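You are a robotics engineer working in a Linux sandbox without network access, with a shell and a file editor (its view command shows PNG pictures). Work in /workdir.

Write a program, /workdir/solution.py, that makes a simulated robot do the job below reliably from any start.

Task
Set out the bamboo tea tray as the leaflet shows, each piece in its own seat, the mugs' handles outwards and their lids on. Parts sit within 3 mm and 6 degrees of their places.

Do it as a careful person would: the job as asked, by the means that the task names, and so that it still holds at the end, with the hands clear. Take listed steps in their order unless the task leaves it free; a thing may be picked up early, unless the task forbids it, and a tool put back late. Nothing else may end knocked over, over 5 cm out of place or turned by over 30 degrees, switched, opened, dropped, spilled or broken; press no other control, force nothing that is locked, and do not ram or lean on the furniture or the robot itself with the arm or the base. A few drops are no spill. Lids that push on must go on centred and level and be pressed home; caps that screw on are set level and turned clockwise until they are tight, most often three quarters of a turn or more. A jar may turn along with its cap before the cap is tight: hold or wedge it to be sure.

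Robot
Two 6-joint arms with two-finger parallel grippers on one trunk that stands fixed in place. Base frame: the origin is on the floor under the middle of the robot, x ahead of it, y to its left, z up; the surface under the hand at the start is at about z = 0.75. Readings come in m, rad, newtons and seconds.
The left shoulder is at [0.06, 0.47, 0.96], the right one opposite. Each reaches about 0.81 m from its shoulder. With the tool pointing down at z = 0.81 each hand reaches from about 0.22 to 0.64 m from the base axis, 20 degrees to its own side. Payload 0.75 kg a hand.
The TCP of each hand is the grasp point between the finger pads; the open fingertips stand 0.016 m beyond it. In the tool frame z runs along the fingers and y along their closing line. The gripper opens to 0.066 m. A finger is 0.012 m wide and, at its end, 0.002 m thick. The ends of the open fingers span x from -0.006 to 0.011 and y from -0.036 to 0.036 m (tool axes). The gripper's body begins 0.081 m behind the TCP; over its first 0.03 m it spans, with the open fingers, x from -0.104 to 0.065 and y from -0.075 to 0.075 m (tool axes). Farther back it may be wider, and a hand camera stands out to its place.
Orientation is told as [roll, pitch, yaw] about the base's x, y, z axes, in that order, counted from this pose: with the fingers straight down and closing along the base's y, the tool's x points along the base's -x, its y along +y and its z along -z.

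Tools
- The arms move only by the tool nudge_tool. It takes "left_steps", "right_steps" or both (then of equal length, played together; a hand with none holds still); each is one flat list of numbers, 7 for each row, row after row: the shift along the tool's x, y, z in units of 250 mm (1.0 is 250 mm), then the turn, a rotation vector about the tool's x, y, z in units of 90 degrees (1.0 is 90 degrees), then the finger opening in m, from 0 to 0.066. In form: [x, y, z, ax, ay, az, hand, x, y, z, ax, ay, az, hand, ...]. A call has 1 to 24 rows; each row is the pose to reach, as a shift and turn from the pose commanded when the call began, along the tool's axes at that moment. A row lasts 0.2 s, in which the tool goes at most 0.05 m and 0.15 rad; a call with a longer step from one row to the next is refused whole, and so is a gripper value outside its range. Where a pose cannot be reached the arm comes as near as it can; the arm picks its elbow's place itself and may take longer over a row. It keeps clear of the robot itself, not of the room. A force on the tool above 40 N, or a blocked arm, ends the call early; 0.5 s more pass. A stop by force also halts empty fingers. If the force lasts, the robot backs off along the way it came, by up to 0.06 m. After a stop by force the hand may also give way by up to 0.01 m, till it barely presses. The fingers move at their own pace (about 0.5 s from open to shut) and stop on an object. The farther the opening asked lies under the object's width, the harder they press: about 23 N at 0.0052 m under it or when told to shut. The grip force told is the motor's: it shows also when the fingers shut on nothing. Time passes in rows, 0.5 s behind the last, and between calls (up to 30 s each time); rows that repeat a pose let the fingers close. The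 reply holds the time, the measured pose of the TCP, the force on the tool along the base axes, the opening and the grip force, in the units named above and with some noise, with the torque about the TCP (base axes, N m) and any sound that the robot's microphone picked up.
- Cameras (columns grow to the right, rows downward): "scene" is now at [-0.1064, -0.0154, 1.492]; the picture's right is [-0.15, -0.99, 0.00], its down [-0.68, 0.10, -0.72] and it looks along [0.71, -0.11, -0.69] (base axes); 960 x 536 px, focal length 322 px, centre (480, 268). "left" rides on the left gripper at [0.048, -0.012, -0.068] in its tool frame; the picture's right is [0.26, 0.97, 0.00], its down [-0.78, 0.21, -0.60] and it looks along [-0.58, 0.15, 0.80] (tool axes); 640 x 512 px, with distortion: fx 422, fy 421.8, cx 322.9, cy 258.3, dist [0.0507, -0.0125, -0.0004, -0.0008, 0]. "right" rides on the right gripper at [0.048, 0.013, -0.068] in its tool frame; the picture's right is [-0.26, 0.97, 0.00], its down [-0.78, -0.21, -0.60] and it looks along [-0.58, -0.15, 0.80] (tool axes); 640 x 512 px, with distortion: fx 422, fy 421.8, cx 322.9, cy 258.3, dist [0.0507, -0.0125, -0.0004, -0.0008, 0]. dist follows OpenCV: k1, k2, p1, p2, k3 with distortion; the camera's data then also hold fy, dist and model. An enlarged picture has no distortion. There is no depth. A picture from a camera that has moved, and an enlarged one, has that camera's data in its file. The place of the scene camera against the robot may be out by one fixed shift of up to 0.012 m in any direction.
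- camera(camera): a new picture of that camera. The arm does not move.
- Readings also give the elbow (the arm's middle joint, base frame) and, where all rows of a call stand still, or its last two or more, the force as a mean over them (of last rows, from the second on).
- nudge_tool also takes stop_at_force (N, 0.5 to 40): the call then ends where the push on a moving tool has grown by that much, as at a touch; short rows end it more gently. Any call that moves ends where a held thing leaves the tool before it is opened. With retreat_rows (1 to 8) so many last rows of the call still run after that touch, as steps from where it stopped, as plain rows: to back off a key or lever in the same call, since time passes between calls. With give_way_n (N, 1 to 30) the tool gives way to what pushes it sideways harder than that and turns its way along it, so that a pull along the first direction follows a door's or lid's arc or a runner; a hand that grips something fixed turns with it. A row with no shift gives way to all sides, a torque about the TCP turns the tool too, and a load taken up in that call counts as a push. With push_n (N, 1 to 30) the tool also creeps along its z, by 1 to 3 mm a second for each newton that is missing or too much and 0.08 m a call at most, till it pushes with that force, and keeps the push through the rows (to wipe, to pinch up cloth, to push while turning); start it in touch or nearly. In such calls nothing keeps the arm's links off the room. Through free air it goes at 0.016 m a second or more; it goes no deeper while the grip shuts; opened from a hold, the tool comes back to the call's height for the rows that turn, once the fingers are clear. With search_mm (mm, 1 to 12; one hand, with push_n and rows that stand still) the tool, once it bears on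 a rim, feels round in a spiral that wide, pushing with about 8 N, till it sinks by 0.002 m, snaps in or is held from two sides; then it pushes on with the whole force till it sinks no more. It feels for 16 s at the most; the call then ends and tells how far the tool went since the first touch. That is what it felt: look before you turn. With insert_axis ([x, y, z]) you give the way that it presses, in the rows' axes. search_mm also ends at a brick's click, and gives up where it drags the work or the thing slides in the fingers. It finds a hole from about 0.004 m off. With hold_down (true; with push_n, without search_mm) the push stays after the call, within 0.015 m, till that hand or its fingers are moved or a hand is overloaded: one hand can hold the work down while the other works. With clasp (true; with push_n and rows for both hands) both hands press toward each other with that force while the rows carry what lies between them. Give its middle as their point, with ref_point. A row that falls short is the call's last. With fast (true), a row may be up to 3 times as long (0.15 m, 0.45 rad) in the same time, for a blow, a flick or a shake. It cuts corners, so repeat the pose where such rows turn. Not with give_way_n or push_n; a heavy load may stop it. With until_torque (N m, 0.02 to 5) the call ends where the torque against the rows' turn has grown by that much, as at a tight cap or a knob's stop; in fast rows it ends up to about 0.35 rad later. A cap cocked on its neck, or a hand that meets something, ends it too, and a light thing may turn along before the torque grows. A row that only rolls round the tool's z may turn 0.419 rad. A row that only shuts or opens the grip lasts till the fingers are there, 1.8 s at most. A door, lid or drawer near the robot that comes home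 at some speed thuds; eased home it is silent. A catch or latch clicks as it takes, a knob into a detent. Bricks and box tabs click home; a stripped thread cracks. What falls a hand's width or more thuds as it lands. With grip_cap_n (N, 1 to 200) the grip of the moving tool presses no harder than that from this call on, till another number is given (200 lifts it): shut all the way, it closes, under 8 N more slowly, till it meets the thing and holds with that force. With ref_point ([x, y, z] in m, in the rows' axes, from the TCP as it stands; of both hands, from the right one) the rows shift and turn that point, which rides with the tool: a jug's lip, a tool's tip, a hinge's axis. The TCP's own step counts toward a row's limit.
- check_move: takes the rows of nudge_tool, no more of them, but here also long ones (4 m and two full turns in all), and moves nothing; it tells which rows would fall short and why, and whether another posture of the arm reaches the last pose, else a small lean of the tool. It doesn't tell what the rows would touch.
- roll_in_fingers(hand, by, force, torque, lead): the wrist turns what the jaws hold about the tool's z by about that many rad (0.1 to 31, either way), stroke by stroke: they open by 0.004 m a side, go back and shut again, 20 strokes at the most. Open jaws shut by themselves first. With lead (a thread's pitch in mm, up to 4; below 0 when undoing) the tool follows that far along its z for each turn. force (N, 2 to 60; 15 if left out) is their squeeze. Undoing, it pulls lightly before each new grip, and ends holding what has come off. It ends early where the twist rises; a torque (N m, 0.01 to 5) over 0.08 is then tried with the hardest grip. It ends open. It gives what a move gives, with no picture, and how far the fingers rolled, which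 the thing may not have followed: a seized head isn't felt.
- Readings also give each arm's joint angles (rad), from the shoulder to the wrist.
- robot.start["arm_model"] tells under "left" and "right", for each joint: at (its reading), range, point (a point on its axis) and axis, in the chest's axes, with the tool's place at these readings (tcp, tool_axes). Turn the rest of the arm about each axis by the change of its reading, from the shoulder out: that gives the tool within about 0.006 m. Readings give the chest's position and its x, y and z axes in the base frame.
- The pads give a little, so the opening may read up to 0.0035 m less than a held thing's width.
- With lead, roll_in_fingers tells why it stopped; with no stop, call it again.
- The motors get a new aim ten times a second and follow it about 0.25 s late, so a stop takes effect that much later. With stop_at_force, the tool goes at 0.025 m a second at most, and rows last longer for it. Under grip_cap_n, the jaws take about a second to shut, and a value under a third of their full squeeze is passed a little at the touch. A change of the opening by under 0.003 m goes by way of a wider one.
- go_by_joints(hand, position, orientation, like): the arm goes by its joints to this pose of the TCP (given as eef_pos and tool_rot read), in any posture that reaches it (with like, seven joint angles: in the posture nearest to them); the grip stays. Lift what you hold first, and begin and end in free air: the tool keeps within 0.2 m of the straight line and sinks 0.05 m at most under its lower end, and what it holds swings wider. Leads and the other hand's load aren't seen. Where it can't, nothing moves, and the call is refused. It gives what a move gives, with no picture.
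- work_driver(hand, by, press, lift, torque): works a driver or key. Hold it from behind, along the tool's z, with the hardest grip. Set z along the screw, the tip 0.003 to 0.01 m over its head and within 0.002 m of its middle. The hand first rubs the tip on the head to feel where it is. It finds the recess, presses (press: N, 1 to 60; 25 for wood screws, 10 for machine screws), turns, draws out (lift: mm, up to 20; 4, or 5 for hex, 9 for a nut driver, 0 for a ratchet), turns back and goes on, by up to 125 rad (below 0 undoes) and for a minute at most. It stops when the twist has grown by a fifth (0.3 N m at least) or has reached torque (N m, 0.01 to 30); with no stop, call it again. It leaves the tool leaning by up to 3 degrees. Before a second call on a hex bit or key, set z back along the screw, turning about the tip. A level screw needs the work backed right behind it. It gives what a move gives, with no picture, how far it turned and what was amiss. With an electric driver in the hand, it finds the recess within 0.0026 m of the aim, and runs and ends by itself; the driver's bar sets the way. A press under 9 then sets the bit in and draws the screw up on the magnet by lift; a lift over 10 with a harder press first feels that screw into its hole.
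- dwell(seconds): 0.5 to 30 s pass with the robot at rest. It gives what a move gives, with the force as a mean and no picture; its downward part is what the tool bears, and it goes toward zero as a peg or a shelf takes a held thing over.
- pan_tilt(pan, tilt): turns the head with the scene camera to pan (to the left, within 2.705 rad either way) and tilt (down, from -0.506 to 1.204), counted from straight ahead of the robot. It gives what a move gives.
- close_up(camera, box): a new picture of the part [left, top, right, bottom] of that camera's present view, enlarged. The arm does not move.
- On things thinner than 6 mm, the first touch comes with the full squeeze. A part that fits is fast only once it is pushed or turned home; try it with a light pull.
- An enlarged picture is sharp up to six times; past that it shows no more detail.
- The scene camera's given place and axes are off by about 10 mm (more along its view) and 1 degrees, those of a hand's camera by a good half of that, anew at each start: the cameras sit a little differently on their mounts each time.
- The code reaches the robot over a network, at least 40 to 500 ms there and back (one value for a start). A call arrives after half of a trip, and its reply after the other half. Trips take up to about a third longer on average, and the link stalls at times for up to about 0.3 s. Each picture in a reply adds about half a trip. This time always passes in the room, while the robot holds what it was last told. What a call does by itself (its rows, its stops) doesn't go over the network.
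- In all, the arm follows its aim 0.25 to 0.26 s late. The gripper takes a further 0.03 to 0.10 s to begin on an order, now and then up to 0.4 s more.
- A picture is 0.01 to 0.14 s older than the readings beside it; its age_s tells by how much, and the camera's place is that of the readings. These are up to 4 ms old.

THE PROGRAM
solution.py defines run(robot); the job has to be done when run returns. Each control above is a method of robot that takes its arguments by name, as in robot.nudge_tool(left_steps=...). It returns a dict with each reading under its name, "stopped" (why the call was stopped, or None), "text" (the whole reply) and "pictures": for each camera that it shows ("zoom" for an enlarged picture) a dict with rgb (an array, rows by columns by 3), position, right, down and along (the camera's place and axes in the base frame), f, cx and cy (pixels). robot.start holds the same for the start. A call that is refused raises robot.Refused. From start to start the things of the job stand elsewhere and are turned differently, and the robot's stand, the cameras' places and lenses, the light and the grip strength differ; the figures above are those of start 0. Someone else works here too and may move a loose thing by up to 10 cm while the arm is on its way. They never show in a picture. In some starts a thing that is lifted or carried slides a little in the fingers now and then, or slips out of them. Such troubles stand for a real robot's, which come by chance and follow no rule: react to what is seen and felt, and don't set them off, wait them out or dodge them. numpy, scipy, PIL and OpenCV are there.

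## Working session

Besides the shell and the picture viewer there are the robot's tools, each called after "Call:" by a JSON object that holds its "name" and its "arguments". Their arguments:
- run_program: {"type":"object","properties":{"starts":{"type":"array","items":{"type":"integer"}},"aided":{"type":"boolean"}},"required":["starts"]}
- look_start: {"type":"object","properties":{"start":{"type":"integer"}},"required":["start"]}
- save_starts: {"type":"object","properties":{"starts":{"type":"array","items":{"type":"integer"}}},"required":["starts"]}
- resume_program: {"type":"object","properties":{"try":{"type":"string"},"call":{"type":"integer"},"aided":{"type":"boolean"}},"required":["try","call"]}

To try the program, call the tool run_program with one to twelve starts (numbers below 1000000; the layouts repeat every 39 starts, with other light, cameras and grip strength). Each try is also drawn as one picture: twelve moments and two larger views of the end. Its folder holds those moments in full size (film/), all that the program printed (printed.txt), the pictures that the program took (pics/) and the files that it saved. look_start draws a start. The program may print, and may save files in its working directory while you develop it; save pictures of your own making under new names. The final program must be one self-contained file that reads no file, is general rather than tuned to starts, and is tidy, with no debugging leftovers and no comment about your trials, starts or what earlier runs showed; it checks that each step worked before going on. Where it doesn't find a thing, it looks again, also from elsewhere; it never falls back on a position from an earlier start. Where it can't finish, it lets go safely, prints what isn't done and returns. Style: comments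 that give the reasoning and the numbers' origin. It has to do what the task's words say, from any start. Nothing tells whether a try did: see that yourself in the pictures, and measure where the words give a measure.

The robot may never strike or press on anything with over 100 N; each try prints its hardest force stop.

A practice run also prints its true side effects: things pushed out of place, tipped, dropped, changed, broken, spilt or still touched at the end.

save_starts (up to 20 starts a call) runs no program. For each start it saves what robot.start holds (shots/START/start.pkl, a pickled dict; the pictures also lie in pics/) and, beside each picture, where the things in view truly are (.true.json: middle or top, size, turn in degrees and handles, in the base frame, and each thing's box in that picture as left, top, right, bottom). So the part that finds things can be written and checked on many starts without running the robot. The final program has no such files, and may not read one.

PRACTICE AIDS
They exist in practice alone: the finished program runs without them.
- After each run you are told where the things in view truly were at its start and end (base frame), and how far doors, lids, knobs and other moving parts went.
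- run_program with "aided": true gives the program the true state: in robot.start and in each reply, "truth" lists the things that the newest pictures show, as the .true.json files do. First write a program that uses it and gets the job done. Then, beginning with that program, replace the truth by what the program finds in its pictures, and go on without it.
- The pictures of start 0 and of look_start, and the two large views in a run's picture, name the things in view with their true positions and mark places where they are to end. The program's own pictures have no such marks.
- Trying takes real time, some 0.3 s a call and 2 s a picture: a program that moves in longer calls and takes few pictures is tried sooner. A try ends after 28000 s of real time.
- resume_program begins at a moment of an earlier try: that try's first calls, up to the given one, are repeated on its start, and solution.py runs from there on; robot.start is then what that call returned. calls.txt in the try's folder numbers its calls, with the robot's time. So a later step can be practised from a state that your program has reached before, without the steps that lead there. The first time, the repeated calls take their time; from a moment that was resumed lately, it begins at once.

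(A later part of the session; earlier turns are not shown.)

```bash
cd /workdir && cat src/h_scene.py
```

```text
# --------------------------------------------------------------------------
# The scene: all things, kept up to date from the pictures.
# --------------------------------------------------------------------------

PIECES = (["red carton", "yellow carton", "green carton", "mug", "mug", "organiser"]
          + ["infuser"] * 2 + ["lid"] * 2 + ["spoon"] * 2 + ["milk"] * 2
          + ["sugar stick"] * 2 + ["coffee stick"] * 2 + ["divider"] * 2)  # the plainest to see first
# The counter's working area, in m about where the tray first lies.
COUNTER_LOW, COUNTER_HIGH = np.array([-0.24, -0.66]), np.array([0.27, 0.64])
BASE_PLATE = (0.186, 0.838)  # the front and the top of the plate that carries the arms, each 5 mm out
CONFIRMED = 0.5  # support of a true fit is 0.6 to 1; that of a chance fit stays under 0.45
SURE = 0.75  # the merit of nine in ten true finds is higher; that of a look-alike stays lower


def fingers_alone(views):
    """A view that shows black what is dark in all of several views, and the rest like the counter."""
    light = np.max([view.soft.sum(axis=2) for view in views], axis=0)
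    bright = cv2.threshold(np.uint8(np.clip(35 * np.log(light + 1), 0, 255)), 0, 1, cv2.THRESH_OTSU)[1]
    labels = cv2.connectedComponents(bright)[1]
    ground = np.uint8(labels == np.bincount(labels[bright > 0]).argmax())
    # Along the outline the grey levels are kept, which place it to a part of a pixel.
    darkest, lightest = cv2.erode(light, np.ones((7, 7))), widened(light, 3)
    rim = widened(ground, 2) > cv2.erode(ground, np.ones((5, 5)))
    share = np.where(rim, (light - darkest) / (lightest - darkest + 1), ground)
    view = copy.copy(views[-1])
    view.soft = np.float32(BLACK + share[..., None] * np.subtract(COUNTER, BLACK))
    return view


def print_contrasts(view, piece, bodies):
    """How ragged a picture is across a piece's print, and where that would be were it upended."""
    lines = np.array([piece.kind.inked, piece.kind.inked * [1, 1, -1] + 2 * piece.mesh.middle])
    points = apply(piece.pose, lines)
    pixels, depths = view.pixels(points), view.local(points)[..., 2]
    flat = pixels.reshape(-1, 2)
    shown = Sight(view, bodies, flat).cast(flat)[0].reshape(depths.shape) > depths - 1 * MM
    facing = unit(lines[0].mean(axis=1) * [1, 1, 0]) @ unit(apply(inv(piece.pose), view.pose[:3, 3]))
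    sharp = np.linalg.norm(np.diff(pixels, axis=2), axis=-1).min(axis=(0, 2)) > 1.5
    usable = (shown & view.inside(pixels)).all(axis=(0, 2)) & (facing > 0.5) & sharp
    if usable.sum() < 3:
        return 0.0, 0.0
    steps = [np.abs(np.diff(log_colour(view.sample(half[usable])).mean(axis=2))) for half in pixels]
    return tuple(np.median(half, axis=1).mean() for half in steps)  # a shadow's edge is a single step


class Scene:
    def __init__(self):
        self.belief = Belief()
        self.camera = Frame(self.belief)
        self.boards = [Thing(self.belief, KINDS[name]) for name in ("tray", "left mat", "right mat")]
        self.tray, self.right_mat = self.boards[0], self.boards[2]
        self.pieces = [Thing(self.belief, KINDS[name]) for name in PIECES]
        self.arms = []
        self.home = None  # where the tray was first seen
        self.clutter = self.suspected = self.open_ground = None  # by the terrain's cells; see chart

    def things(self):
        return [thing for thing in self.boards + self.pieces if thing.known]

    def bodies(self, but=None):
        return ([thing for thing in self.things() if thing is not but]
                + [body for arm in self.arms for body in arm.veils()])

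    def on_counter(self, points):
        if self.home is None:
            return np.all(np.abs(points[..., :2] - [0.55, 0]) < [0.45, 0.8], axis=-1)
        local = points[..., :2] - self.home[:2]
        return np.all((local > COUNTER_LOW) & (local < COUNTER_HIGH), axis=-1)

    def brink(self, points):
        """A cost for setting things down within 0.1 m of the counter's front edge, where they may fall off."""
        return np.clip(1 - (points[..., 0] - self.home[0] - COUNTER_LOW[0]) / 0.1, 0, 1)

    def ground(self, points):
        """The height of the counter or board under each point; pockets count as filled."""
        height = np.full(len(points), TABLE_Z)
        for board in self.boards:
            if board.known:
                local = apply(inv(board.pose), points)
                for _, middle, half in board.kind.solids:
                    over = np.all(np.abs(local - middle)[:, :2] < half[:2], axis=1)
                    height[over] = np.maximum(height[over], TABLE_Z + middle[2] + half[2])
        return height

    def gap(self, kind, pose):
        """How far a thing could sink before it met the counter or a board."""
        points = apply(pose, kind.skin)
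        return (points[:, 2] - (TABLE_Z if kind.is_board else self.ground(points))).min()

    def has_room(self, kind, pose):
        """Whether a thing could be there: on the counter, and not inside another of its class."""
        points = apply(pose, kind.skin)
        if kind.is_board:
            side = {"tray": 0, "left mat": 1, "right mat": -1}[kind.name]
            return side == 0 or side * (pose[1, 3] - self.home[1]) > 0.2
        gaps = [distances(other.kind.solids, apply(inv(other.pose), points))
                for other in self.pieces if other.known]
        return self.on_counter(pose[:3, 3]) and all(gap.min() > -6 * MM and np.mean(gap < 2 * MM) < 0.25
                                                    for gap in gaps)

    def take(self, view, thing, fit):
        # Model and lens errors are about 0.15 mm.  The distance follows from the size in the
        # picture, which blur and model may put out by twice that.
        sight = apply(inv(fit.pose), view.pose[:3, 3]) - thing.mesh.middle
        floor = thing.slack(0.15 * MM / thing.mesh.radius, 0.15 * MM)
        floor[3:, 3:] += np.outer(sight, sight) * (0.3 * MM / thing.mesh.radius) ** 2
        self.belief.absorb(view.camera, thing, fit, floor)
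        thing.misses = 0

    def follow(self, view, thing):
        """Checks a thing against a picture and refines the estimate; None if it is out of sight."""
        others = self.bodies(but=thing)
        doubt = self.belief.doubt(view.camera, thing)
        fit = Fit(view, thing.mesh, thing.pose, doubt + thing.nudge(0.4), others)
        if fit.count < Fit.FEWEST:
            return None
        push = thing.nudge(1.5 if thing.lodged and thing.name != "mug" else 4.0)
        if fit.presence < 0.7:  # it may have been pushed, or have slid in the fingers
            second = Fit(view, thing.mesh, thing.pose, doubt + push, others)
            if second.presence > fit.presence + 0.12 and second.score() > 1.2 * fit.score():
                fit = second
        thing.fit = fit
        if fit.presence < CONFIRMED:
            thing.misses += fit.count > 0.3 * fit.total and fit.presence < 0.4
            return False
        blur = doubt + thing.nudge(0.2)
        surprise = fit.offset @ fit.info @ np.linalg.solve(np.eye(6) + blur @ fit.info, fit.offset)
        if surprise > 20:
            thing.loosen(0.6 * push)
        self.take(view, thing, fit)
        if thing.name == "mug":
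            self.read_handle(view, thing, others)
        elif thing.kind.inked is not None and not thing.oriented and not thing.lodged:
            self.read_print(view, thing, others)
        return True

    @staticmethod
    def read_print(view, piece, others):
        """Tells top from foot.  The print's contrast is 0.07 or more, a plain face's under 0.035."""
        contrasts = print_contrasts(view, piece, [piece] + others)
        piece.oriented = max(contrasts) > 2.5 * min(contrasts) + 0.03
        if piece.oriented and contrasts[1] > contrasts[0]:
            piece.put(piece.pose @ piece.kind.upended, piece.nudge(1.0), piece.parent, view.camera)

    def read_handle(self, view, mug, others):
        """Tells which way a mug's handle points; its round body fits a picture at any turn."""
        if view.focal * 10 * MM < 8 * view.local(mug.middle)[2]:  # the handle is under 8 pixels thick
            return
        others = others + [Body(CUP, mug.pose)]
        prior = spreads(np.array([0.3, 0.3, 6]) * DEG, 0.4 * MM, 45 * MM * Z)
        own = Fit(view, HANDLE, mug.pose, prior, others)
        if mug.oriented and (own.count < 0.25 * own.total or own.presence > 0.55):
            best = own
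        else:
            best = max([own] + [Fit(view, HANDLE, mug.pose @ twin, prior, others) for twin in mug.kind.twins],
                       key=Fit.score)
        if best.presence > 0.62 and best.count > max(0.25 * best.total, 35):
            turned_by = turn_vector((inv(mug.pose) @ best.pose)[:3, :3])[2]
            if abs(turned_by) > 3 * DEG:
                mug.local = mug.local @ pose_of(turn(turned_by * Z))
                mug.loosen(spreads(2 * DEG * Z, 0) + mug.nudge(0.5))
            mug.oriented = True

    def refind(self, view, piece):
        """Tries other poses of a loose piece on a close picture; tells whether it is there at all."""
        kind, piece.known = piece.kind, False
        search, fits = Search(view, self), []
        own = search.tried(kind, piece.pose, spreads(2 * DEG, 1 * MM, piece.mesh.middle))
        unsure = own.presence < 0.6 or piece.toppled or max(piece.merit, own.merit) < SURE
        for stage in range(3 * unsure):
            if max((fit.merit for fit in fits), default=0) < kind.usual - 0.05:
                fits += self.candidates([search], kind, 1, stage, piece.middle)
        best = max(fits, key=Fit.evidence, default=own)
        axis = np.outer([0, 2 * kind.mesh.middle[2]], Z)  # a mug's turn about it is left to read_handle
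        spun = kind.twins and np.abs(apply(best.pose, axis) - apply(own.pose, axis)).max() < 6 * MM
        if best.merit > 0.6 and best.presence > own.presence + 0.05 and not (spun and piece.oriented):
            own, merit = best, piece.merit
            self.enter(view, piece, best)
            piece.merit = merit
        piece.merit, piece.known = max(piece.merit, own.merit), own.presence > CONFIRMED
        return piece.known

    def weigh_ends(self, view, piece):
        """By how much a picture favours a piece's pose over the same end for end, along its own z."""
        prior, others = piece.slack(7 * DEG, 3 * MM), self.bodies(but=piece)
        own, upended = (Fit(view, piece.mesh, pose, prior, others)
                        for pose in (piece.pose, piece.pose @ piece.kind.upended))
        return (own.score() - upended.score()) * piece.pose[:3, 2], upended.pose

    def refind_held(self, view, piece):
        """Tries a held piece swivelled and slid in the fingers; tells whether it was found."""
        tool, others = piece.parent.pose, self.bodies(but=piece)
        fits = [Fit(view, piece.mesh, shifted(turned_about(piece.pose, apply(tool, PAD), angle * tool[:3, 1]),
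                                              -slide * Z), piece.nudge(4.0), others)
                for angle in np.arange(-60, 61, 12) * DEG for slide in (0, 8 * MM)]
        best = max(fits, key=lambda fit: fit.score() - (turn_angle(fit.pose, piece.pose) > 70 * DEG))
        found = best.support > 0.6 and best.presence > 0.72  # of so many tries, one may pass 0.6 by chance
        if found:
            piece.put(best.pose, piece.nudge(3.0), piece.parent)
            self.follow(view, piece)
        return found

    def follow_fingers(self, views, arm):
        """The empty fingers, alike in several of a hand's pictures, tell how its camera sits."""
        view, fingers = fingers_alone(views), arm.fingers()
        doubt = self.belief.doubt(view.camera, arm.linkage) + spreads(0.003, 2 * MM)
        # From a wrong distance only one finger would be matched, so several are tried.
        fit = max((Fit(view, fingers.mesh, shifted(fingers.pose, depth * MM * view.pose[:3, 2]), doubt, [])
                   for depth in (-10, 0, 10)), key=lambda fit: fit.support)
        if fit.support > 0.45:
            self.belief.absorb(view.camera, arm.linkage, fit, spreads(0.004, 0.3 * MM))
        return fit.support > 0.45

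    def observe(self, view):
        """Follows all that a picture shows, from the largest down, which steadies the camera."""
        def size(thing):
            pixels = view.pixels(apply(thing.pose, thing.kind.skin))
            depth = view.local(thing.middle)[2]
            share = view.inside(pixels).mean()
            return share * thing.mesh.radius / max(depth, 0.05) if depth > 0 else 0.0

        sizes = {thing: size(thing) for thing in self.things()}
        return {thing: self.follow(view, thing) for thing in sorted(sizes, key=lambda t: -sizes[t])
                if sizes[thing] * view.focal > 7}

    def enter(self, view, thing, fit):
        """Takes a newly found thing into the estimate."""
        if thing.kind.is_board:  # it lies flat on the counter, which tells the camera's height and tilt
            yaw = np.arctan2(fit.pose[1, 0], fit.pose[0, 0])
            pose = pose_of(turn(yaw * Z), np.append(fit.pose[:2, 3], TABLE_Z))
            thing.put(pose, spreads([5e-4, 5e-4, 0.3], [0.3, 0.3, 0.1 * MM]))
        else:
            thing.put(fit.pose, thing.slack(10 * DEG, 4 * MM), beside=view.camera)
            thing.oriented, thing.toppled = self.is_held_fast(thing), fit.pose[2, 2] < 0.8
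        thing.merit, fit.pull = fit.merit, np.zeros(6)
        self.take(view, thing, fit)

    def holders(self, kind):
        """The places on the right mat that keep sticks and dividers upright."""
        places = RACK_HOLES if "stick" in kind.name else DIVIDER_SLOTS if kind.name == "divider" else []
        return [self.right_mat.pose @ pose_of(pos=np.array([x, y, MAT_TOP]) * MM)
                for x, y in places if self.right_mat.known]

    def is_held_fast(self, piece):
        return piece.parent is not None or any(np.linalg.norm(place[:3, 3] - piece.pose[:3, 3]) < 5 * MM
                                               for place in self.holders(piece.kind))

    def chart(self, view):
        """Charts from a wide picture how high other things may stand, and where the counter is bare.

        Nothing can stand higher on a spot than the picture shows something foreign above it.
        Where a known thing hides the spot itself, such a height is only suspected.  It hides
        nothing that is higher than its own top, for that would be before it.
        """
        tops = np.max([np.float32(apply(body.pose, body.mesh.points)[:, 2].max())
                       * widened(silhouette(view, [body]), 3) for body in self.bodies()], axis=0)
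        known = tops > 0
        around = (widened(silhouette(view, [self.tray]), 45) > 0) & ~known
        light, hue = brightness_and_hue(log_colour(cv2.GaussianBlur(view.soft, (0, 0), 0.7)))
        light, hue = light - np.median(light[around]), hue - np.median(hue[around], axis=0)
        rough = np.hypot(*(cv2.Sobel(light, cv2.CV_32F, k, 1 - k) / 8 for k in (0, 1)))
        foreign = ((np.abs(light + 0.1) > 0.5) | (np.linalg.norm(hue, axis=2) > 0.13)
                   | (rough > 0.045)) & ~known
        foreign = cv2.morphologyEx(foreign.astype(np.uint8), cv2.MORPH_CLOSE, np.ones((7, 7)))
        # Bare counter runs on to the tray; a patch of its colour inside an outline does not.
        labels = cv2.connectedComponents(1 - foreign, connectivity=4)[1]
        foreign = labels != np.bincount(labels[around & (foreign == 0)]).argmax()
        shown = np.where(known, 0, np.where(foreign, 1, -1)).astype(np.float32)
        step = 3
        grid = np.moveaxis(np.indices(np.array(Terrain.SHAPE) // step), 0, -1) * step + 1
        grid = Terrain.CORNER + Terrain.CELL * grid
        rises = np.arange(0, 0.3, 6 * MM)
        columns = []
        for z in TABLE_Z + rises:
            pixels = view.pixels(np.dstack([grid, np.full(grid.shape[:2], z)])).astype(np.float32)
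            columns.append(cv2.remap(np.where(known & (tops < z - 20 * MM), np.float32(-1), shown),
                                     pixels, None, cv2.INTER_NEAREST))
        columns = np.array(columns)
        standing = np.array([np.cumsum(gaps, axis=0) < 2 for gaps in (columns <= 0, columns < 0)])
        heights = TABLE_Z + np.max(rises[:, None, None] * (standing & (columns > 0)), axis=1)
        heights[:, grid[..., 0] < self.home[0] + COUNTER_LOW[0] + 0.03] = TABLE_Z
        heights[:, grid[..., 0] < BASE_PLATE[0]] = BASE_PLATE[1]
        bare = cv2.erode(((columns[0] <= 0) & self.on_counter(grid)).astype(np.uint8), np.ones((5, 5)))
        self.clutter, self.suspected, self.open_ground = (
            np.kron(cells, np.ones((step, step), cells.dtype)) for cells in (*np.float32(heights), bare > 0))
        for thing, cells in itertools.product(self.things(), (self.clutter, self.suspected)):
            # Where a known thing stands, nothing else does.
            corners = (apply(thing.pose, thing.mesh.points)[:, :2] - Terrain.CORNER) / Terrain.CELL
            outline = cv2.convexHull(np.round(corners[:, ::-1]).astype(np.int32))
            cv2.fillConvexPoly(cells, outline, TABLE_Z)
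            cv2.polylines(cells, [outline], True, TABLE_Z, 13)

    def search(self, views, things, weakest=0.52):
        """Looks for those of some things that are not known; plain cases first, so that they hide less."""
        wanted = [thing for thing in things if not thing.known]
        searches = [Search(view, self) for view in views if wanted]
        doubtful = {thing.kind: [] for thing in wanted}

        def accept(kind, fit, least):
            missing = [thing for thing in wanted if thing.kind is kind and not thing.known]
            # A piece that was lost from a hand is near by; what resembles it far off is something else.
            likely = [thing for thing in missing if fit.merit >= SURE or not thing.handled
                      or np.linalg.norm((thing.pose - fit.pose)[:2, 3]) < 0.3]
            if likely and fit.merit > max(least, weakest) and self.has_room(kind, fit.pose):
                self.enter(fit.view, likely[0], fit)
                for search in searches:
                    search.cover(likely[:1])
            return all(thing.known for thing in missing)

        for stage in (0, 0, 1, 2):
            for kind in doubtful:
                count = sum(thing.kind is kind and not thing.known for thing in wanted)
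                for fit in self.candidates(searches, kind, count, stage):
                    doubtful[kind].append(fit)
                    if accept(kind, fit, kind.usual - 0.1):
                        break
            for kind, fits in doubtful.items() if stage else ():
                for fit in sorted(fits, key=Fit.evidence, reverse=True):
                    accept(kind, fit, kind.usual - 0.2 if stage == 1 else 0)

    def candidates(self, searches, kind, count, stage, near=None):
        """Fits of a kind of thing, from the most promising spots on; only those near a point, if given."""
        def wanted(place):
            return near is None or np.linalg.norm(place - near) < 45 * MM + kind.mesh.radius

        if not count:
            return
        for pose in self.holders(kind) if stage == 0 else ():
            if near is None or np.linalg.norm((pose[:3, 3] - near)[:2]) < 20 * MM:
                yield max((search.tried(kind, pose, spreads(2 * DEG, 1 * MM)) for search in searches),
                          key=lambda fit: fit.merit)
        spots = [(promise, pixel, search) for search in searches
                 for promise, pixel in search.spots(kind, count + 3)]
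        tried = []
        for _, pixel, search in sorted(spots, key=lambda spot: -spot[0]):
            place = search.view.on_level(pixel, TABLE_Z + kind.mesh.middle[2])
            if (len(tried) < count + 3 and search.free[int(pixel[1]), int(pixel[0])] and wanted(place)
                    and all(np.linalg.norm(place - other) > kind.girth / 3 for other in tried)):
                tried.append(place)
                yield from filter(None, [search.best(kind, pixel, stage)])
```

```bash
cd /workdir && cat src/i_arm.py src/j_grips.py
```

```text
# --------------------------------------------------------------------------
# Moving an arm.  Paths are laid out in joint readings, and each joint is aimed
# beyond its goal by as much as weight and friction will hold it back.
# --------------------------------------------------------------------------

class Trouble(Exception):
    """A step did not go as planned; the scene has to be looked at anew."""


class Lag:
    """How far each joint comes to rest from its aim: a sag, less a band along the way it moved.

    Both grow with the weight's torque.  The usual values (mrad, and mrad per N m) are from
    stepping each joint to and fro; they are refined after every move through free air.
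    """

    USUAL = np.array([[0, 0, 2.5, 0], [1.1, 3.28, 8, 1.55], [-2, 2.4, 3, 1.8],
                      [0, 10, 3, 5], [-1, 9, 3.5, 5], [0, 20, 4.5, 0]]) * 1e-3
    SPREAD = 0.2 * np.abs(USUAL) + [1e-3, 0, 3e-4, 0]
    DRIFT = np.array([0.2, 0.7, 0.5, 0.3, 0.3, 0.3]) * 1e-3  # what the model misses, per 0.2 rad
    SCATTER = np.array([1.5, 2, 4.5, 3, 4, 4]) * 1e-3  # of the same move, made many times

    def __init__(self):
        self.values = self.USUAL.copy()
        self.cov = self.SPREAD[:, None] ** 2 * np.eye(4)

    @staticmethod
    def terms(torques, ways):
        return np.column_stack([np.ones(6), torques, -ways, -ways * np.abs(torques)])

    def at(self, torques, ways):
        return np.sum(self.terms(torques, ways) * self.values, axis=1)

    def learn(self, torques, ways, lag, travel):
        self.cov[:, [0, 2], [0, 2]] += self.DRIFT[:, None] ** 2 * min(travel / 0.2 + 0.1, 2)
        terms = self.terms(torques, ways) * np.abs(ways)[:, None]
        carried = np.einsum("jab,jb->ja", self.cov, terms)
        gain = carried / (np.sum(carried * terms, axis=1) + self.SCATTER ** 2)[:, None]
        self.values += gain * np.clip(lag - self.at(torques, ways), -0.01, 0.01)[:, None]
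        self.cov -= gain[:, :, None] * carried[:, None]


def read_joints(reading, side):
    """Joint angles from both readings, whose noise (0.6 mrad; 1 mrad and 0.3 mm) is independent."""
    joints = np.array(reading[side + "_joint angles"])[[0, 1, 3, 4, 5, 6]] * READING_SIGN[side]
    return blended(side, joints, read_pose(reading, side), np.repeat([1e-3, 0.3 * MM], 3))


def blended(side, joints, pose, noise):
    tool, axes, places = chain(side, joints)
    slopes = np.linalg.solve(twist_map(tool), joint_twists(axes, places)) / noise[:, None]
    miss = six_of(inv(tool) @ pose) / noise
    return joints + np.linalg.solve(slopes.T @ slopes + np.eye(6) / 6e-4 ** 2, slopes.T @ miss)


@functools.lru_cache(maxsize=8)
def finger_mesh(opening):
    return Mesh(both_fingers(finger_patches(), opening))


@functools.lru_cache(maxsize=8)
def finger_root_mesh(opening):
    """The roots are rounded along x, which shows this close to the lens."""
    (low_x, inner, low_z), (high_x, outer, high_z) = FINGER_ROOT
    outline = oblong((low_x + high_x) / 2, (low_z + high_z) / 2, high_x - low_x, high_z - low_z, 9.9)
    return Mesh(both_fingers(lofted([np.insert(outline, 1, y, axis=1) for y in (outer, inner)], BLACK),
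                             opening))


class Arm:
    # Joint changes that move the fingertips by under 0.2 mm are not worth the friction's scatter.
    DEADBAND = np.array([0.4, 0.6, 0.5, 1.2, 1.0, 2.0]) * 1e-3
    TRAVEL, APPROACH, CREEP = 30 * MM, 10 * MM, 2.5 * MM  # per row of 0.2 s

    def __init__(self, robot, belief, side):
        self.robot, self.side = robot, side
        self.linkage = Linkage(belief, side, read_joints(robot.start, side))
        self.mount = inv(chain(side, self.joints)[0]) @ told_pose(robot.start["pictures"][side])
        self.camera = Frame(belief)
        self.camera.put(self.pose @ self.mount, spreads(0.6 * DEG, [4 * MM, 4 * MM, 8 * MM]),
                        self.linkage)
        self.wide = View(robot.start["pictures"][side], self.camera)
        self.lag = Lag()
        self.aim = self.joints  # what the motors were last told, as joint angles
        self.opening = self.width = WIDE_OPEN  # as asked, and as read
        self.held, self.held_width = None, 0.0
        self.time = 0.0

    @property
    def joints(self):
        return self.linkage.joints

    @property
    def pose(self):
        return self.linkage.pose

    def fingers(self):
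        return Body(finger_mesh(round(max(self.width, 0), 4)), self.pose)

    def veils(self):
        """The arm's parts, as far as they hide things."""
        parts = [Body(HANDS[self.side], self.pose, True),
                 Body(finger_root_mesh(round(self.width, 3)), self.pose, True)]
        for start, end in zip(self.linkage.places[1:3], self.linkage.places[2:4]):
            parts.append(Body(LIMB, pose_of(upright_turn(unit(end - start)).T, start), True))
        return parts + [self.fingers()]

    def read(self, reply):
        self.linkage.note(read_joints(reply, self.side))
        self.width, self.time = reply[self.side + "_width"], reply["time"]

    def view(self, point=None):
        """A picture from the hand, enlarged to some 0.25 m about a point if one is given.

        Its told place is the arm's freshest and finest reading.
        """
        if point is None:
            picture = self.robot.camera(camera=self.side)["pictures"][self.side]
        else:
            focal = np.clip(self.wide.local(point)[2] * self.wide.size[0] / 0.25, 500, 1900)
            box = self.wide.box_about(point, focal)
            picture = self.robot.close_up(camera=self.side, box=box)["pictures"]["zoom"]
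        told = told_pose(picture) @ inv(self.mount)
        self.linkage.note(blended(self.side, self.joints, told, np.repeat([1e-4, 0.03 * MM], 3)))
        return View(picture, self.camera)

    def jump(self, joints):
        """Goes through free air by the robot's own path, after which the aim is exactly known."""
        pose = chain(self.side, joints)[0]
        angles = Rotation.from_matrix(pose[:3, :3] @ FINGERS_DOWN).as_euler("xyz")
        reply = self.robot.go_by_joints(
            hand=self.side, position=pose[:3, 3].tolist(), orientation=angles.tolist(),
            like=np.insert(joints * READING_SIGN[self.side], 2, 0).tolist())
        self.aim = joints
        self.read(reply)

    def play(self, aims):
        """Sends aims as rows, cut so that none passes the limits of 0.05 m and 0.15 rad."""
        poses, rows, aims = [chain(self.side, self.aim)[0]], [], list(np.clip(aims, *JOINT_RANGE))
        for start, end in zip([self.aim] + aims, aims):
            pose = chain(self.side, end)[0]
            parts = int(max(np.linalg.norm(pose[:3, 3] - poses[-1][:3, 3]) / 0.046,
                            turn_angle(pose, poses[-1]) / 0.135)) + 1
            rows += list(np.linspace(start, end, parts + 1)[1:])
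            poses.append(pose)
        while rows:
            back = inv(chain(self.side, self.aim)[0])
            steps = [six_of(back @ chain(self.side, row)[0]) for row in rows[:24]]
            steps = list(itertools.takewhile(lambda step: np.linalg.norm(step[:3]) < 1.5, steps))
            numbers = [float(number) for step in steps for number in
                       (*step[3:] / 0.25, *step[:3] / (np.pi / 2), self.opening)]
            try:
                reply = self.robot.nudge_tool(**{self.side + "_steps": numbers})
            except self.robot.Refused as refusal:
                raise Trouble(str(refusal)) from None
            self.aim, rows = rows[len(steps) - 1], rows[len(steps):]
            self.read(reply)
            # The hand trails by some 20 mm at most; a stop or a pose out of reach moves the aim itself.
            trail = six_of(inv(chain(self.side, self.aim)[0]) @ chain(self.side, self.joints)[0])
            if reply["stopped"] or np.linalg.norm(trail / np.repeat([0.2, 45 * MM], 3)) > 1:
                self.aim = self.joints
                raise Trouble(reply["stopped"] or f"the {self.side} arm did not follow")
        if self.has_lost_it():
            raise Trouble(f"the {self.held.name} left the {self.side} hand")

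    def has_lost_it(self):
        """A piece that swivels between the pads changes their width too, but not by so much."""
        return self.held and self.width < min(0.4 * self.held_width, self.held_width - 1 * MM)

    def aim_for(self, joints, ways):
        return joints - self.lag.at(weight_torques(*chain(self.side, joints), self.linkage.load), ways)

    def move(self, path, pace, free=True):
        """Passes through some joint readings, and comes to rest on the last.

        A joint that is left straining creeps on for seconds, so the last row takes the strain off.
        """
        points = [self.joints]
        for end in path:
            a, b = chain(self.side, points[-1])[0], chain(self.side, end)[0]
            parts = max(np.linalg.norm(b[:3, 3] - a[:3, 3]) / pace,
                        max(turn_angle(a, b), np.abs(end - points[-1]).max()) / (4 * pace))
            if pace > self.APPROACH:  # with the elbow nearly straight, haste reads as a force of 40 N
                parts /= np.clip(min(end[2], points[-1][2]) - STRAIGHT_ELBOW, 0.58, 1) ** 2
            marks = np.linspace(0, 1, int(parts + 0.9) + 1)[1:]
            if pace > self.APPROACH and len(marks):  # ease out, lest the arm cut the corner
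                marks = np.append(marks[:-1], 1 - np.array([0.35, 0.08, 0]) / len(marks))
            points += [points[-1] + mark * (end - points[-1]) for mark in marks]
        points = np.array(points + [path[-1]])
        moving = np.ptp(points, axis=0) > self.DEADBAND
        ways, aims = np.zeros(6), []
        for start, end in zip(points, points[1:]):
            ways = np.where(np.abs(end - start) > 1e-5, np.sign(end - start), ways) * moving
            if not aims and pace <= self.APPROACH:
                aims.append(self.aim_for(start, ways))
            aims.append(self.aim_for(end, ways))
        self.play(aims + aims[-1:] + [self.aim_for(path[-1], np.zeros(6))])
        if free and np.array_equal(np.clip(aims[-1], *JOINT_RANGE), aims[-1]):
            self.lag.learn(self.linkage.torques, ways, self.joints - aims[-1],
                           np.ptp(points, axis=0).max())

    def glide(self, poses, pace, free=True):
        """Takes the hand along straight lines through some true poses."""
        path, last = [], self.pose
        for pose in poses:
            parts = int(np.linalg.norm(pose[:3, 3] - last[:3, 3]) / min(pace, 15 * MM)
                        + turn_angle(pose, last) / 0.1) + 1
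            path += [self.linkage.readings_for(between(last, pose, (k + 1) / parts))[0]
                     for k in range(parts)]
            last = pose
        self.move(path, pace, free)

    def miss(self, pose, point=PAD):
        """From where a point of the hand is to where it would be at a pose."""
        return apply(pose, point) - apply(self.pose, point)

    def settle(self, pose, within, point=PAD, rounds=4):
        """Corrects in small steps till a point of the hand is sideways close enough to its place."""
        for _ in range(rounds):
            miss = self.miss(pose, point)
            if np.linalg.norm(miss[:2]) > within or abs(miss[2]) > 1.3 * MM:
                self.glide([pose], self.APPROACH)

    def reach_in(self, near, pose):
        """Brings the open fingers about a thing, without pressing on if one lands on it."""
        self.settle(near, 1.2 * MM, rounds=2)
        self.glide([pose], 1.5 * self.CREEP, free=False)
        if np.linalg.norm(self.miss(pose)) > 6 * MM:
            raise Trouble(f"the {self.side} hand was held up")
        self.settle(pose, 1.2 * MM, rounds=2)

    def set_fingers(self, opening):
        self.opening = float(np.clip(opening, 0, WIDE_OPEN))
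        self.play([self.aim] * 2)

    def let_go(self, opening):
        self.held, self.linkage.load = None, 0.0
        self.set_fingers(opening)


# --------------------------------------------------------------------------
# Grips, and the room that a hand needs.
# --------------------------------------------------------------------------

def grip_sites(name):
    """Where a piece can be held: point, closing axis, width, depth (all mm) and a cost.

    The depth is how far the fingertips go beyond the point.  Sites cost more the farther
    they lie from the middle of the weight, or the less they leave to hold on to.
    """
    if "stick" in name:
        return [((0, 0, z), X, 12, 3.5, cost)
                for z, cost in ((73, 0), (62, 0.1), (52, 0.4), (42, 0.6), (30, 1))]
    if "carton" in name:
        return ([((0, y, z), X, 27, 5, abs(y) / 40 + cost)
                 for y in (0, 11, -11) for z, cost in ((50, 0), (57, 0.3), (32, 0.3))]
                + [((0, 0, z), Y, 43, 5, cost) for z, cost in ((50, 0.1), (57, 0.4), (32, 0.3))])
    if name == "mug":
        # Too wide for the jaws, it is pinched by its wall, clear of the handle; see on_wall.
        # Toppled with its rim out of reach, it is held across its body, short of the widest place.
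        return ([((0, 0, z), turn(angle * DEG * Z) @ X, 4, 3, cost)
                 for angle in range(40, 321, 20) for z, cost in ((73, 0), (77.5, 0.8))]
                + [(turn(angle * DEG * Z) @ (9.5, 0, z), turn(angle * DEG * Z) @ Y, 63, 0, cost)
                   for angle in range(90, 271, 15) for z, cost in ((36, 7), (24, 8))])
    return {
        "divider": [((x, 0, z), Y, 3.5, 5, abs(x) / 30 + (45 - z) / 40)
                    for x in (0, 8, -8) for z in (45, 34, 22)]
                   + [((0, y, 26), X, 34, 3, 2) for y in (1.5, -1.5)],
        "organiser": [((0, y, 28), X, 42, 5, abs(y) / 50) for y in (0, 25, -25, 50, -50)]
                     + [((x, 0, 31), X, 6, 5, 0.8) for x in (18, -18)]
                     + [((0, y, 32), Y, 4, 5, 1.5) for y in (75, -75)],
        "tray": [((x, 0, 15), Y, 31.4, 2, 0) for x in (-88, -60)],
        "milk": [((0, 0, 25.5), X, 39, 7, 0), ((0, 0, 9), X, 31, 3, 1.5)],
        "spoon": [((0, 0, 9), Y, 5.7, 4, 0), ((13, 0, 8.5), Y, 5.3, 3, 0.3), ((-16, 0, 7), Y, 7, 3, 0.5),
                  ((0, 0, 9), Y, 5.7, 1.8, 1.5), ((-16, 0, 7), Y, 7, 1.5, 2), ((-34, 0, 4.7), Y, 8.3, 2, 2.5)],
        "infuser": [((0, 0, 60), X, 56, 3.5, 0), ((0, 0, 61), X, 56, 2, 0.5),
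                    ((0, 0, 28), X, 52, 4, 1.5)],
        "lid": [((0, 0, 19), X, 16, 4, 0), ((0, 0, 21), X, 16, 3, 0.2), ((0, 0, 8), X, 60, 3, 2)],
    }[name]


FINGER_GAP = 5 * MM  # on each side of a piece; several times the error of a looked-at grip
BODY_POINTS = {side: HANDS[side].surface_points(11 * MM) for side in SIDES}


@functools.cache
def finger_points(opening):
    """Points on both fingers at an opening: dense on the slim ends, sparse on the roots."""
    sections = np.array(FINGER)
    points = []
    for z in (17.2, 14, 10, 5, 0, -6, -12, -20, -28, -37, -47):
        a, b, inner, outer = (np.interp(z, sections[:, 0], column) for column in sections.T[1:])
        points += [(x, y, z) for x in np.linspace(a, b, 3 if z > -10 else 5) for y in (inner, outer)]
    points += list(itertools.product(*(np.linspace(low, high, count) for low, high, count
                                       in zip(*FINGER_ROOT, (5, 2, 2)))))
    points = np.array(points) * MM + opening / 2 * Y
    return np.vstack([points, points * [1, -1, 1]])


def hand_points(side, opening):
    return np.vstack([finger_points(opening), BODY_POINTS[side]])


def hand_solids(side, opening):
    """Boxes around a hand; the tapering fingers are taken in short lengths."""
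    sections, half = np.array(FINGER), opening / 2 / MM
    blocks = [FINGER_ROOT]
    for low, high in itertools.pairwise((-47, -30, -15, -5, 4, 11, 17.2)):
        a, b, _, outer = (np.interp(low, sections[:, 0], column) for column in sections.T[1:])
        blocks.append(((a, 0, low), (b, outer, high)))
    corners = [(np.array(pair) + half * Y) * [1, sign, 1] for pair in blocks for sign in (1, -1)]
    corners += HAND_BLOCKS + [np.array(CAMERA_BLOCK) * [1, 1 if side == "right" else -1, 1]]
    return [box(np.min(pair, axis=0), np.max(pair, axis=0)) for pair in corners]


def spread_over(poses, points):
    """Points carried by each of many poses."""
    return points @ np.swapaxes(poses[..., :3, :3], -1, -2) + poses[..., None, :3, 3]


class Grips:
    """Tool poses in a piece's frame, with the width between the pads and a cost for each."""

    def __init__(self, poses, widths, costs):
        self.poses, self.widths, self.costs = np.array(poses), np.array(widths), np.array(costs)
        self.openings = np.minimum(self.widths + 2 * FINGER_GAP, WIDE_OPEN).round(4)

    def only(self, chosen):
        return Grips(self.poses[chosen], self.widths[chosen], self.costs[chosen])

    def shunning(self, tried):
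        """The same grips, dearer within some 30 degrees and 15 mm of those tried in vain."""
        costs = self.costs.copy()
        for pose in tried:
            change = (self.poses - pose)[:, :3]
            costs += 1.5 * np.exp(-2 * np.sum(change[..., :3] ** 2, axis=(1, 2))
                                  - np.sum((change @ np.append(PAD, 1) / (15 * MM)) ** 2, axis=1))
        return Grips(self.poses, self.widths, costs)


def on_wall(pose, outward):
    """Moves a grip from the mug's axis to its wall: the pose, and what the wall's curve adds to its width.

    Leaning fingers span a chord of the rim, which is centred here.  The shares of the chord's
    bulge are from fitting the fingers' shape to the wall.
    """
    points, sideways = apply(pose, finger_points(0.0)), np.cross(Z, outward)
    chord = points[points[:, 2] < 85 * MM] @ sideways
    bulge = np.ptp(chord) ** 2 / (8 * 30 * MM)
    shift = (31.6 * MM - 0.45 * bulge) * outward - 0.4 * (chord.max() + chord.min()) * sideways
    return shifted(pose, shift), 0.6 * bulge


@functools.cache
def grips_of(kind):
    """Every site with every lean about its closing axis, as far as the piece leaves room."""
    found = []
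    for point, axis, width, depth, cost in grip_sites(kind.name):
        # For a piece that is alike when turned half round, half the leans say all.
        for lean, sign in itertools.product(range(-170 if kind.spins == 1 else 0, 181, 10), (1, -1)):
            along = turn(lean * DEG * axis) @ -Z
            rot = np.column_stack([np.cross(sign * axis, along), sign * axis, along])
            pose = pose_of(rot, (point - rot @ [PAD[0] / MM, 0, FINGER[-1][0] - depth]) * MM)
            pose, extra = on_wall(pose, axis) if kind.name == "mug" and width < 7 else (pose, 0.0)
            held = round(width * MM + extra, 3 if extra else 4)
            deepest = 5 * MM if kind.is_board else 1 * MM  # a board's solids leave out its grooves
            if (extra < 4 * MM
                    and distances(kind.solids, apply(pose, finger_points(held))).min() > -deepest
                    and distances(kind.solids, apply(pose, BODY_POINTS["left"])).min() > 5 * MM):
                found.append((pose, held, cost + 0.3 * (extra / MM) ** 2))
    return Grips(*zip(*found))


def effort(side, tools, rise=0.0):
    """The cost of tool poses to an arm; infinite unless it reaches them, also lifted by rise."""
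    joints, spare = joints_for(side, tools)
    if rise:
        wrist = tools[..., :3, 3] - WRIST_TO_TCP * tools[..., :3, 2] + rise * Z - SHOULDER[side]
        spare = np.minimum(spare, ARM_SPAN - np.linalg.norm(wrist, axis=-1))
    # The limits leave room for the joints' offsets.  With the elbow or the wrist nearly
    # straight, the arm follows small steps badly.
    within = np.all((joints > [-1.9, -1.2, 0.3, -1.9, 0.3, -2.85])
                    & (joints < [1.9, 1.185, 2.8, 1.9, 1.85, 2.85]), axis=-1) & (spare > 5 * MM)
    lean = np.arccos(np.clip(-tools[..., 2, 2], -1, 1))
    cost = (0.7 * lean ** 2 + 2.5 * np.maximum(1 - spare / (45 * MM), 0) ** 2
            + np.maximum((joints[..., 1] - 1.12) / 0.065, 0) ** 2
            + np.maximum(1.5 - joints[..., 4] / 0.45, 0) ** 2
            + 0.02 * joints[..., 5] ** 2 + 0.05 * joints[..., 3] ** 2
            + 0.4 * np.maximum(-tools[..., 2, 0], 0))  # from below, the camera sees less
    return np.where(within & (lean < 85 * DEG), cost, np.inf)


class Terrain:
    """The heights of all that stands on the counter.  What is free here is free from above."""

    CELL = 2 * MM
    CORNER, SHAPE = np.array([-0.1, -0.9]), (540, 900)
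    MARGINS = (0, 1, 2, 4, 9)  # in cells

    def __init__(self, scene, without=()):
        self.heights = np.full(self.SHAPE, TABLE_Z, np.float32)
        faces = []
        for thing in scene.things():
            if thing not in without:
                corners = apply(thing.pose, thing.mesh.points)[thing.mesh.triangles]
                faces.append(corners[thing.mesh.normals @ thing.pose[2, :3] > 0.02])
        faces = np.vstack(faces)
        tops = faces[:, :, 2].max(axis=1)
        outlines = np.round(16 * (faces[:, :, :2] - self.CORNER) / self.CELL).astype(np.int32)
        for face in np.argsort(tops):
            cv2.fillConvexPoly(self.heights, outlines[face, :, ::-1].copy(), tops[face], cv2.LINE_8, 4)
        # The narrow margins bar a grip, the wide ones only cost; so they get what is merely suspected.
        self.levels = np.stack([
            cv2.dilate(np.maximum(self.heights, scene.clutter if margin < 4 else scene.suspected),
                       cv2.getStructuringElement(cv2.MORPH_ELLIPSE, (2 * margin + 1,) * 2)).ravel()
            for margin in self.MARGINS], axis=1)
        self.lows = cv2.erode(self.heights, np.ones((5, 5))).ravel()  # the lowest within 4 mm

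    @classmethod
    def cells(cls, points):
        index = ((points[..., :2] - cls.CORNER) / cls.CELL + 0.5).astype(int)
        return (index[..., 0].clip(0, cls.SHAPE[0] - 1) * cls.SHAPE[1]
                + index[..., 1].clip(0, cls.SHAPE[1] - 1))

    def headroom(self, poses, points):
        """How high some points are over the terrain widened by 0, 2, 4, 8 and 18 mm (n x 5)."""
        out = [np.zeros((0, self.levels.shape[1]))]
        for first in range(0, len(poses), 200):
            world = spread_over(poses[first:first + 200], points).astype(np.float32)
            out.append((world[..., 2:] - self.levels[self.cells(world)]).min(axis=1))
        return np.vstack(out)

    def crowding(self, side, tools, opening):
        """The cost of a hand's nearness to things; infinite where it would touch."""
        cost = np.full(len(tools), np.inf)
        fingers = self.headroom(tools, finger_points(opening))
        free = (fingers[:, 0] > -0.7 * MM) & (fingers[:, 1] > -2 * MM)  # tips may graze the floor
        body = self.headroom(tools[free], BODY_POINTS[side])
        near = ((fingers[free, 2:4] < -1 * MM) @ [0.8, 0.3] + 0.3 * (fingers[free, 0] < 1 * MM)
                + (body[:, 3:] < [8 * MM, 15 * MM]) @ [0.7, 0.2])
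        cost[free] = np.where(body[:, 2] > 4 * MM, near, np.inf)
        return cost
```

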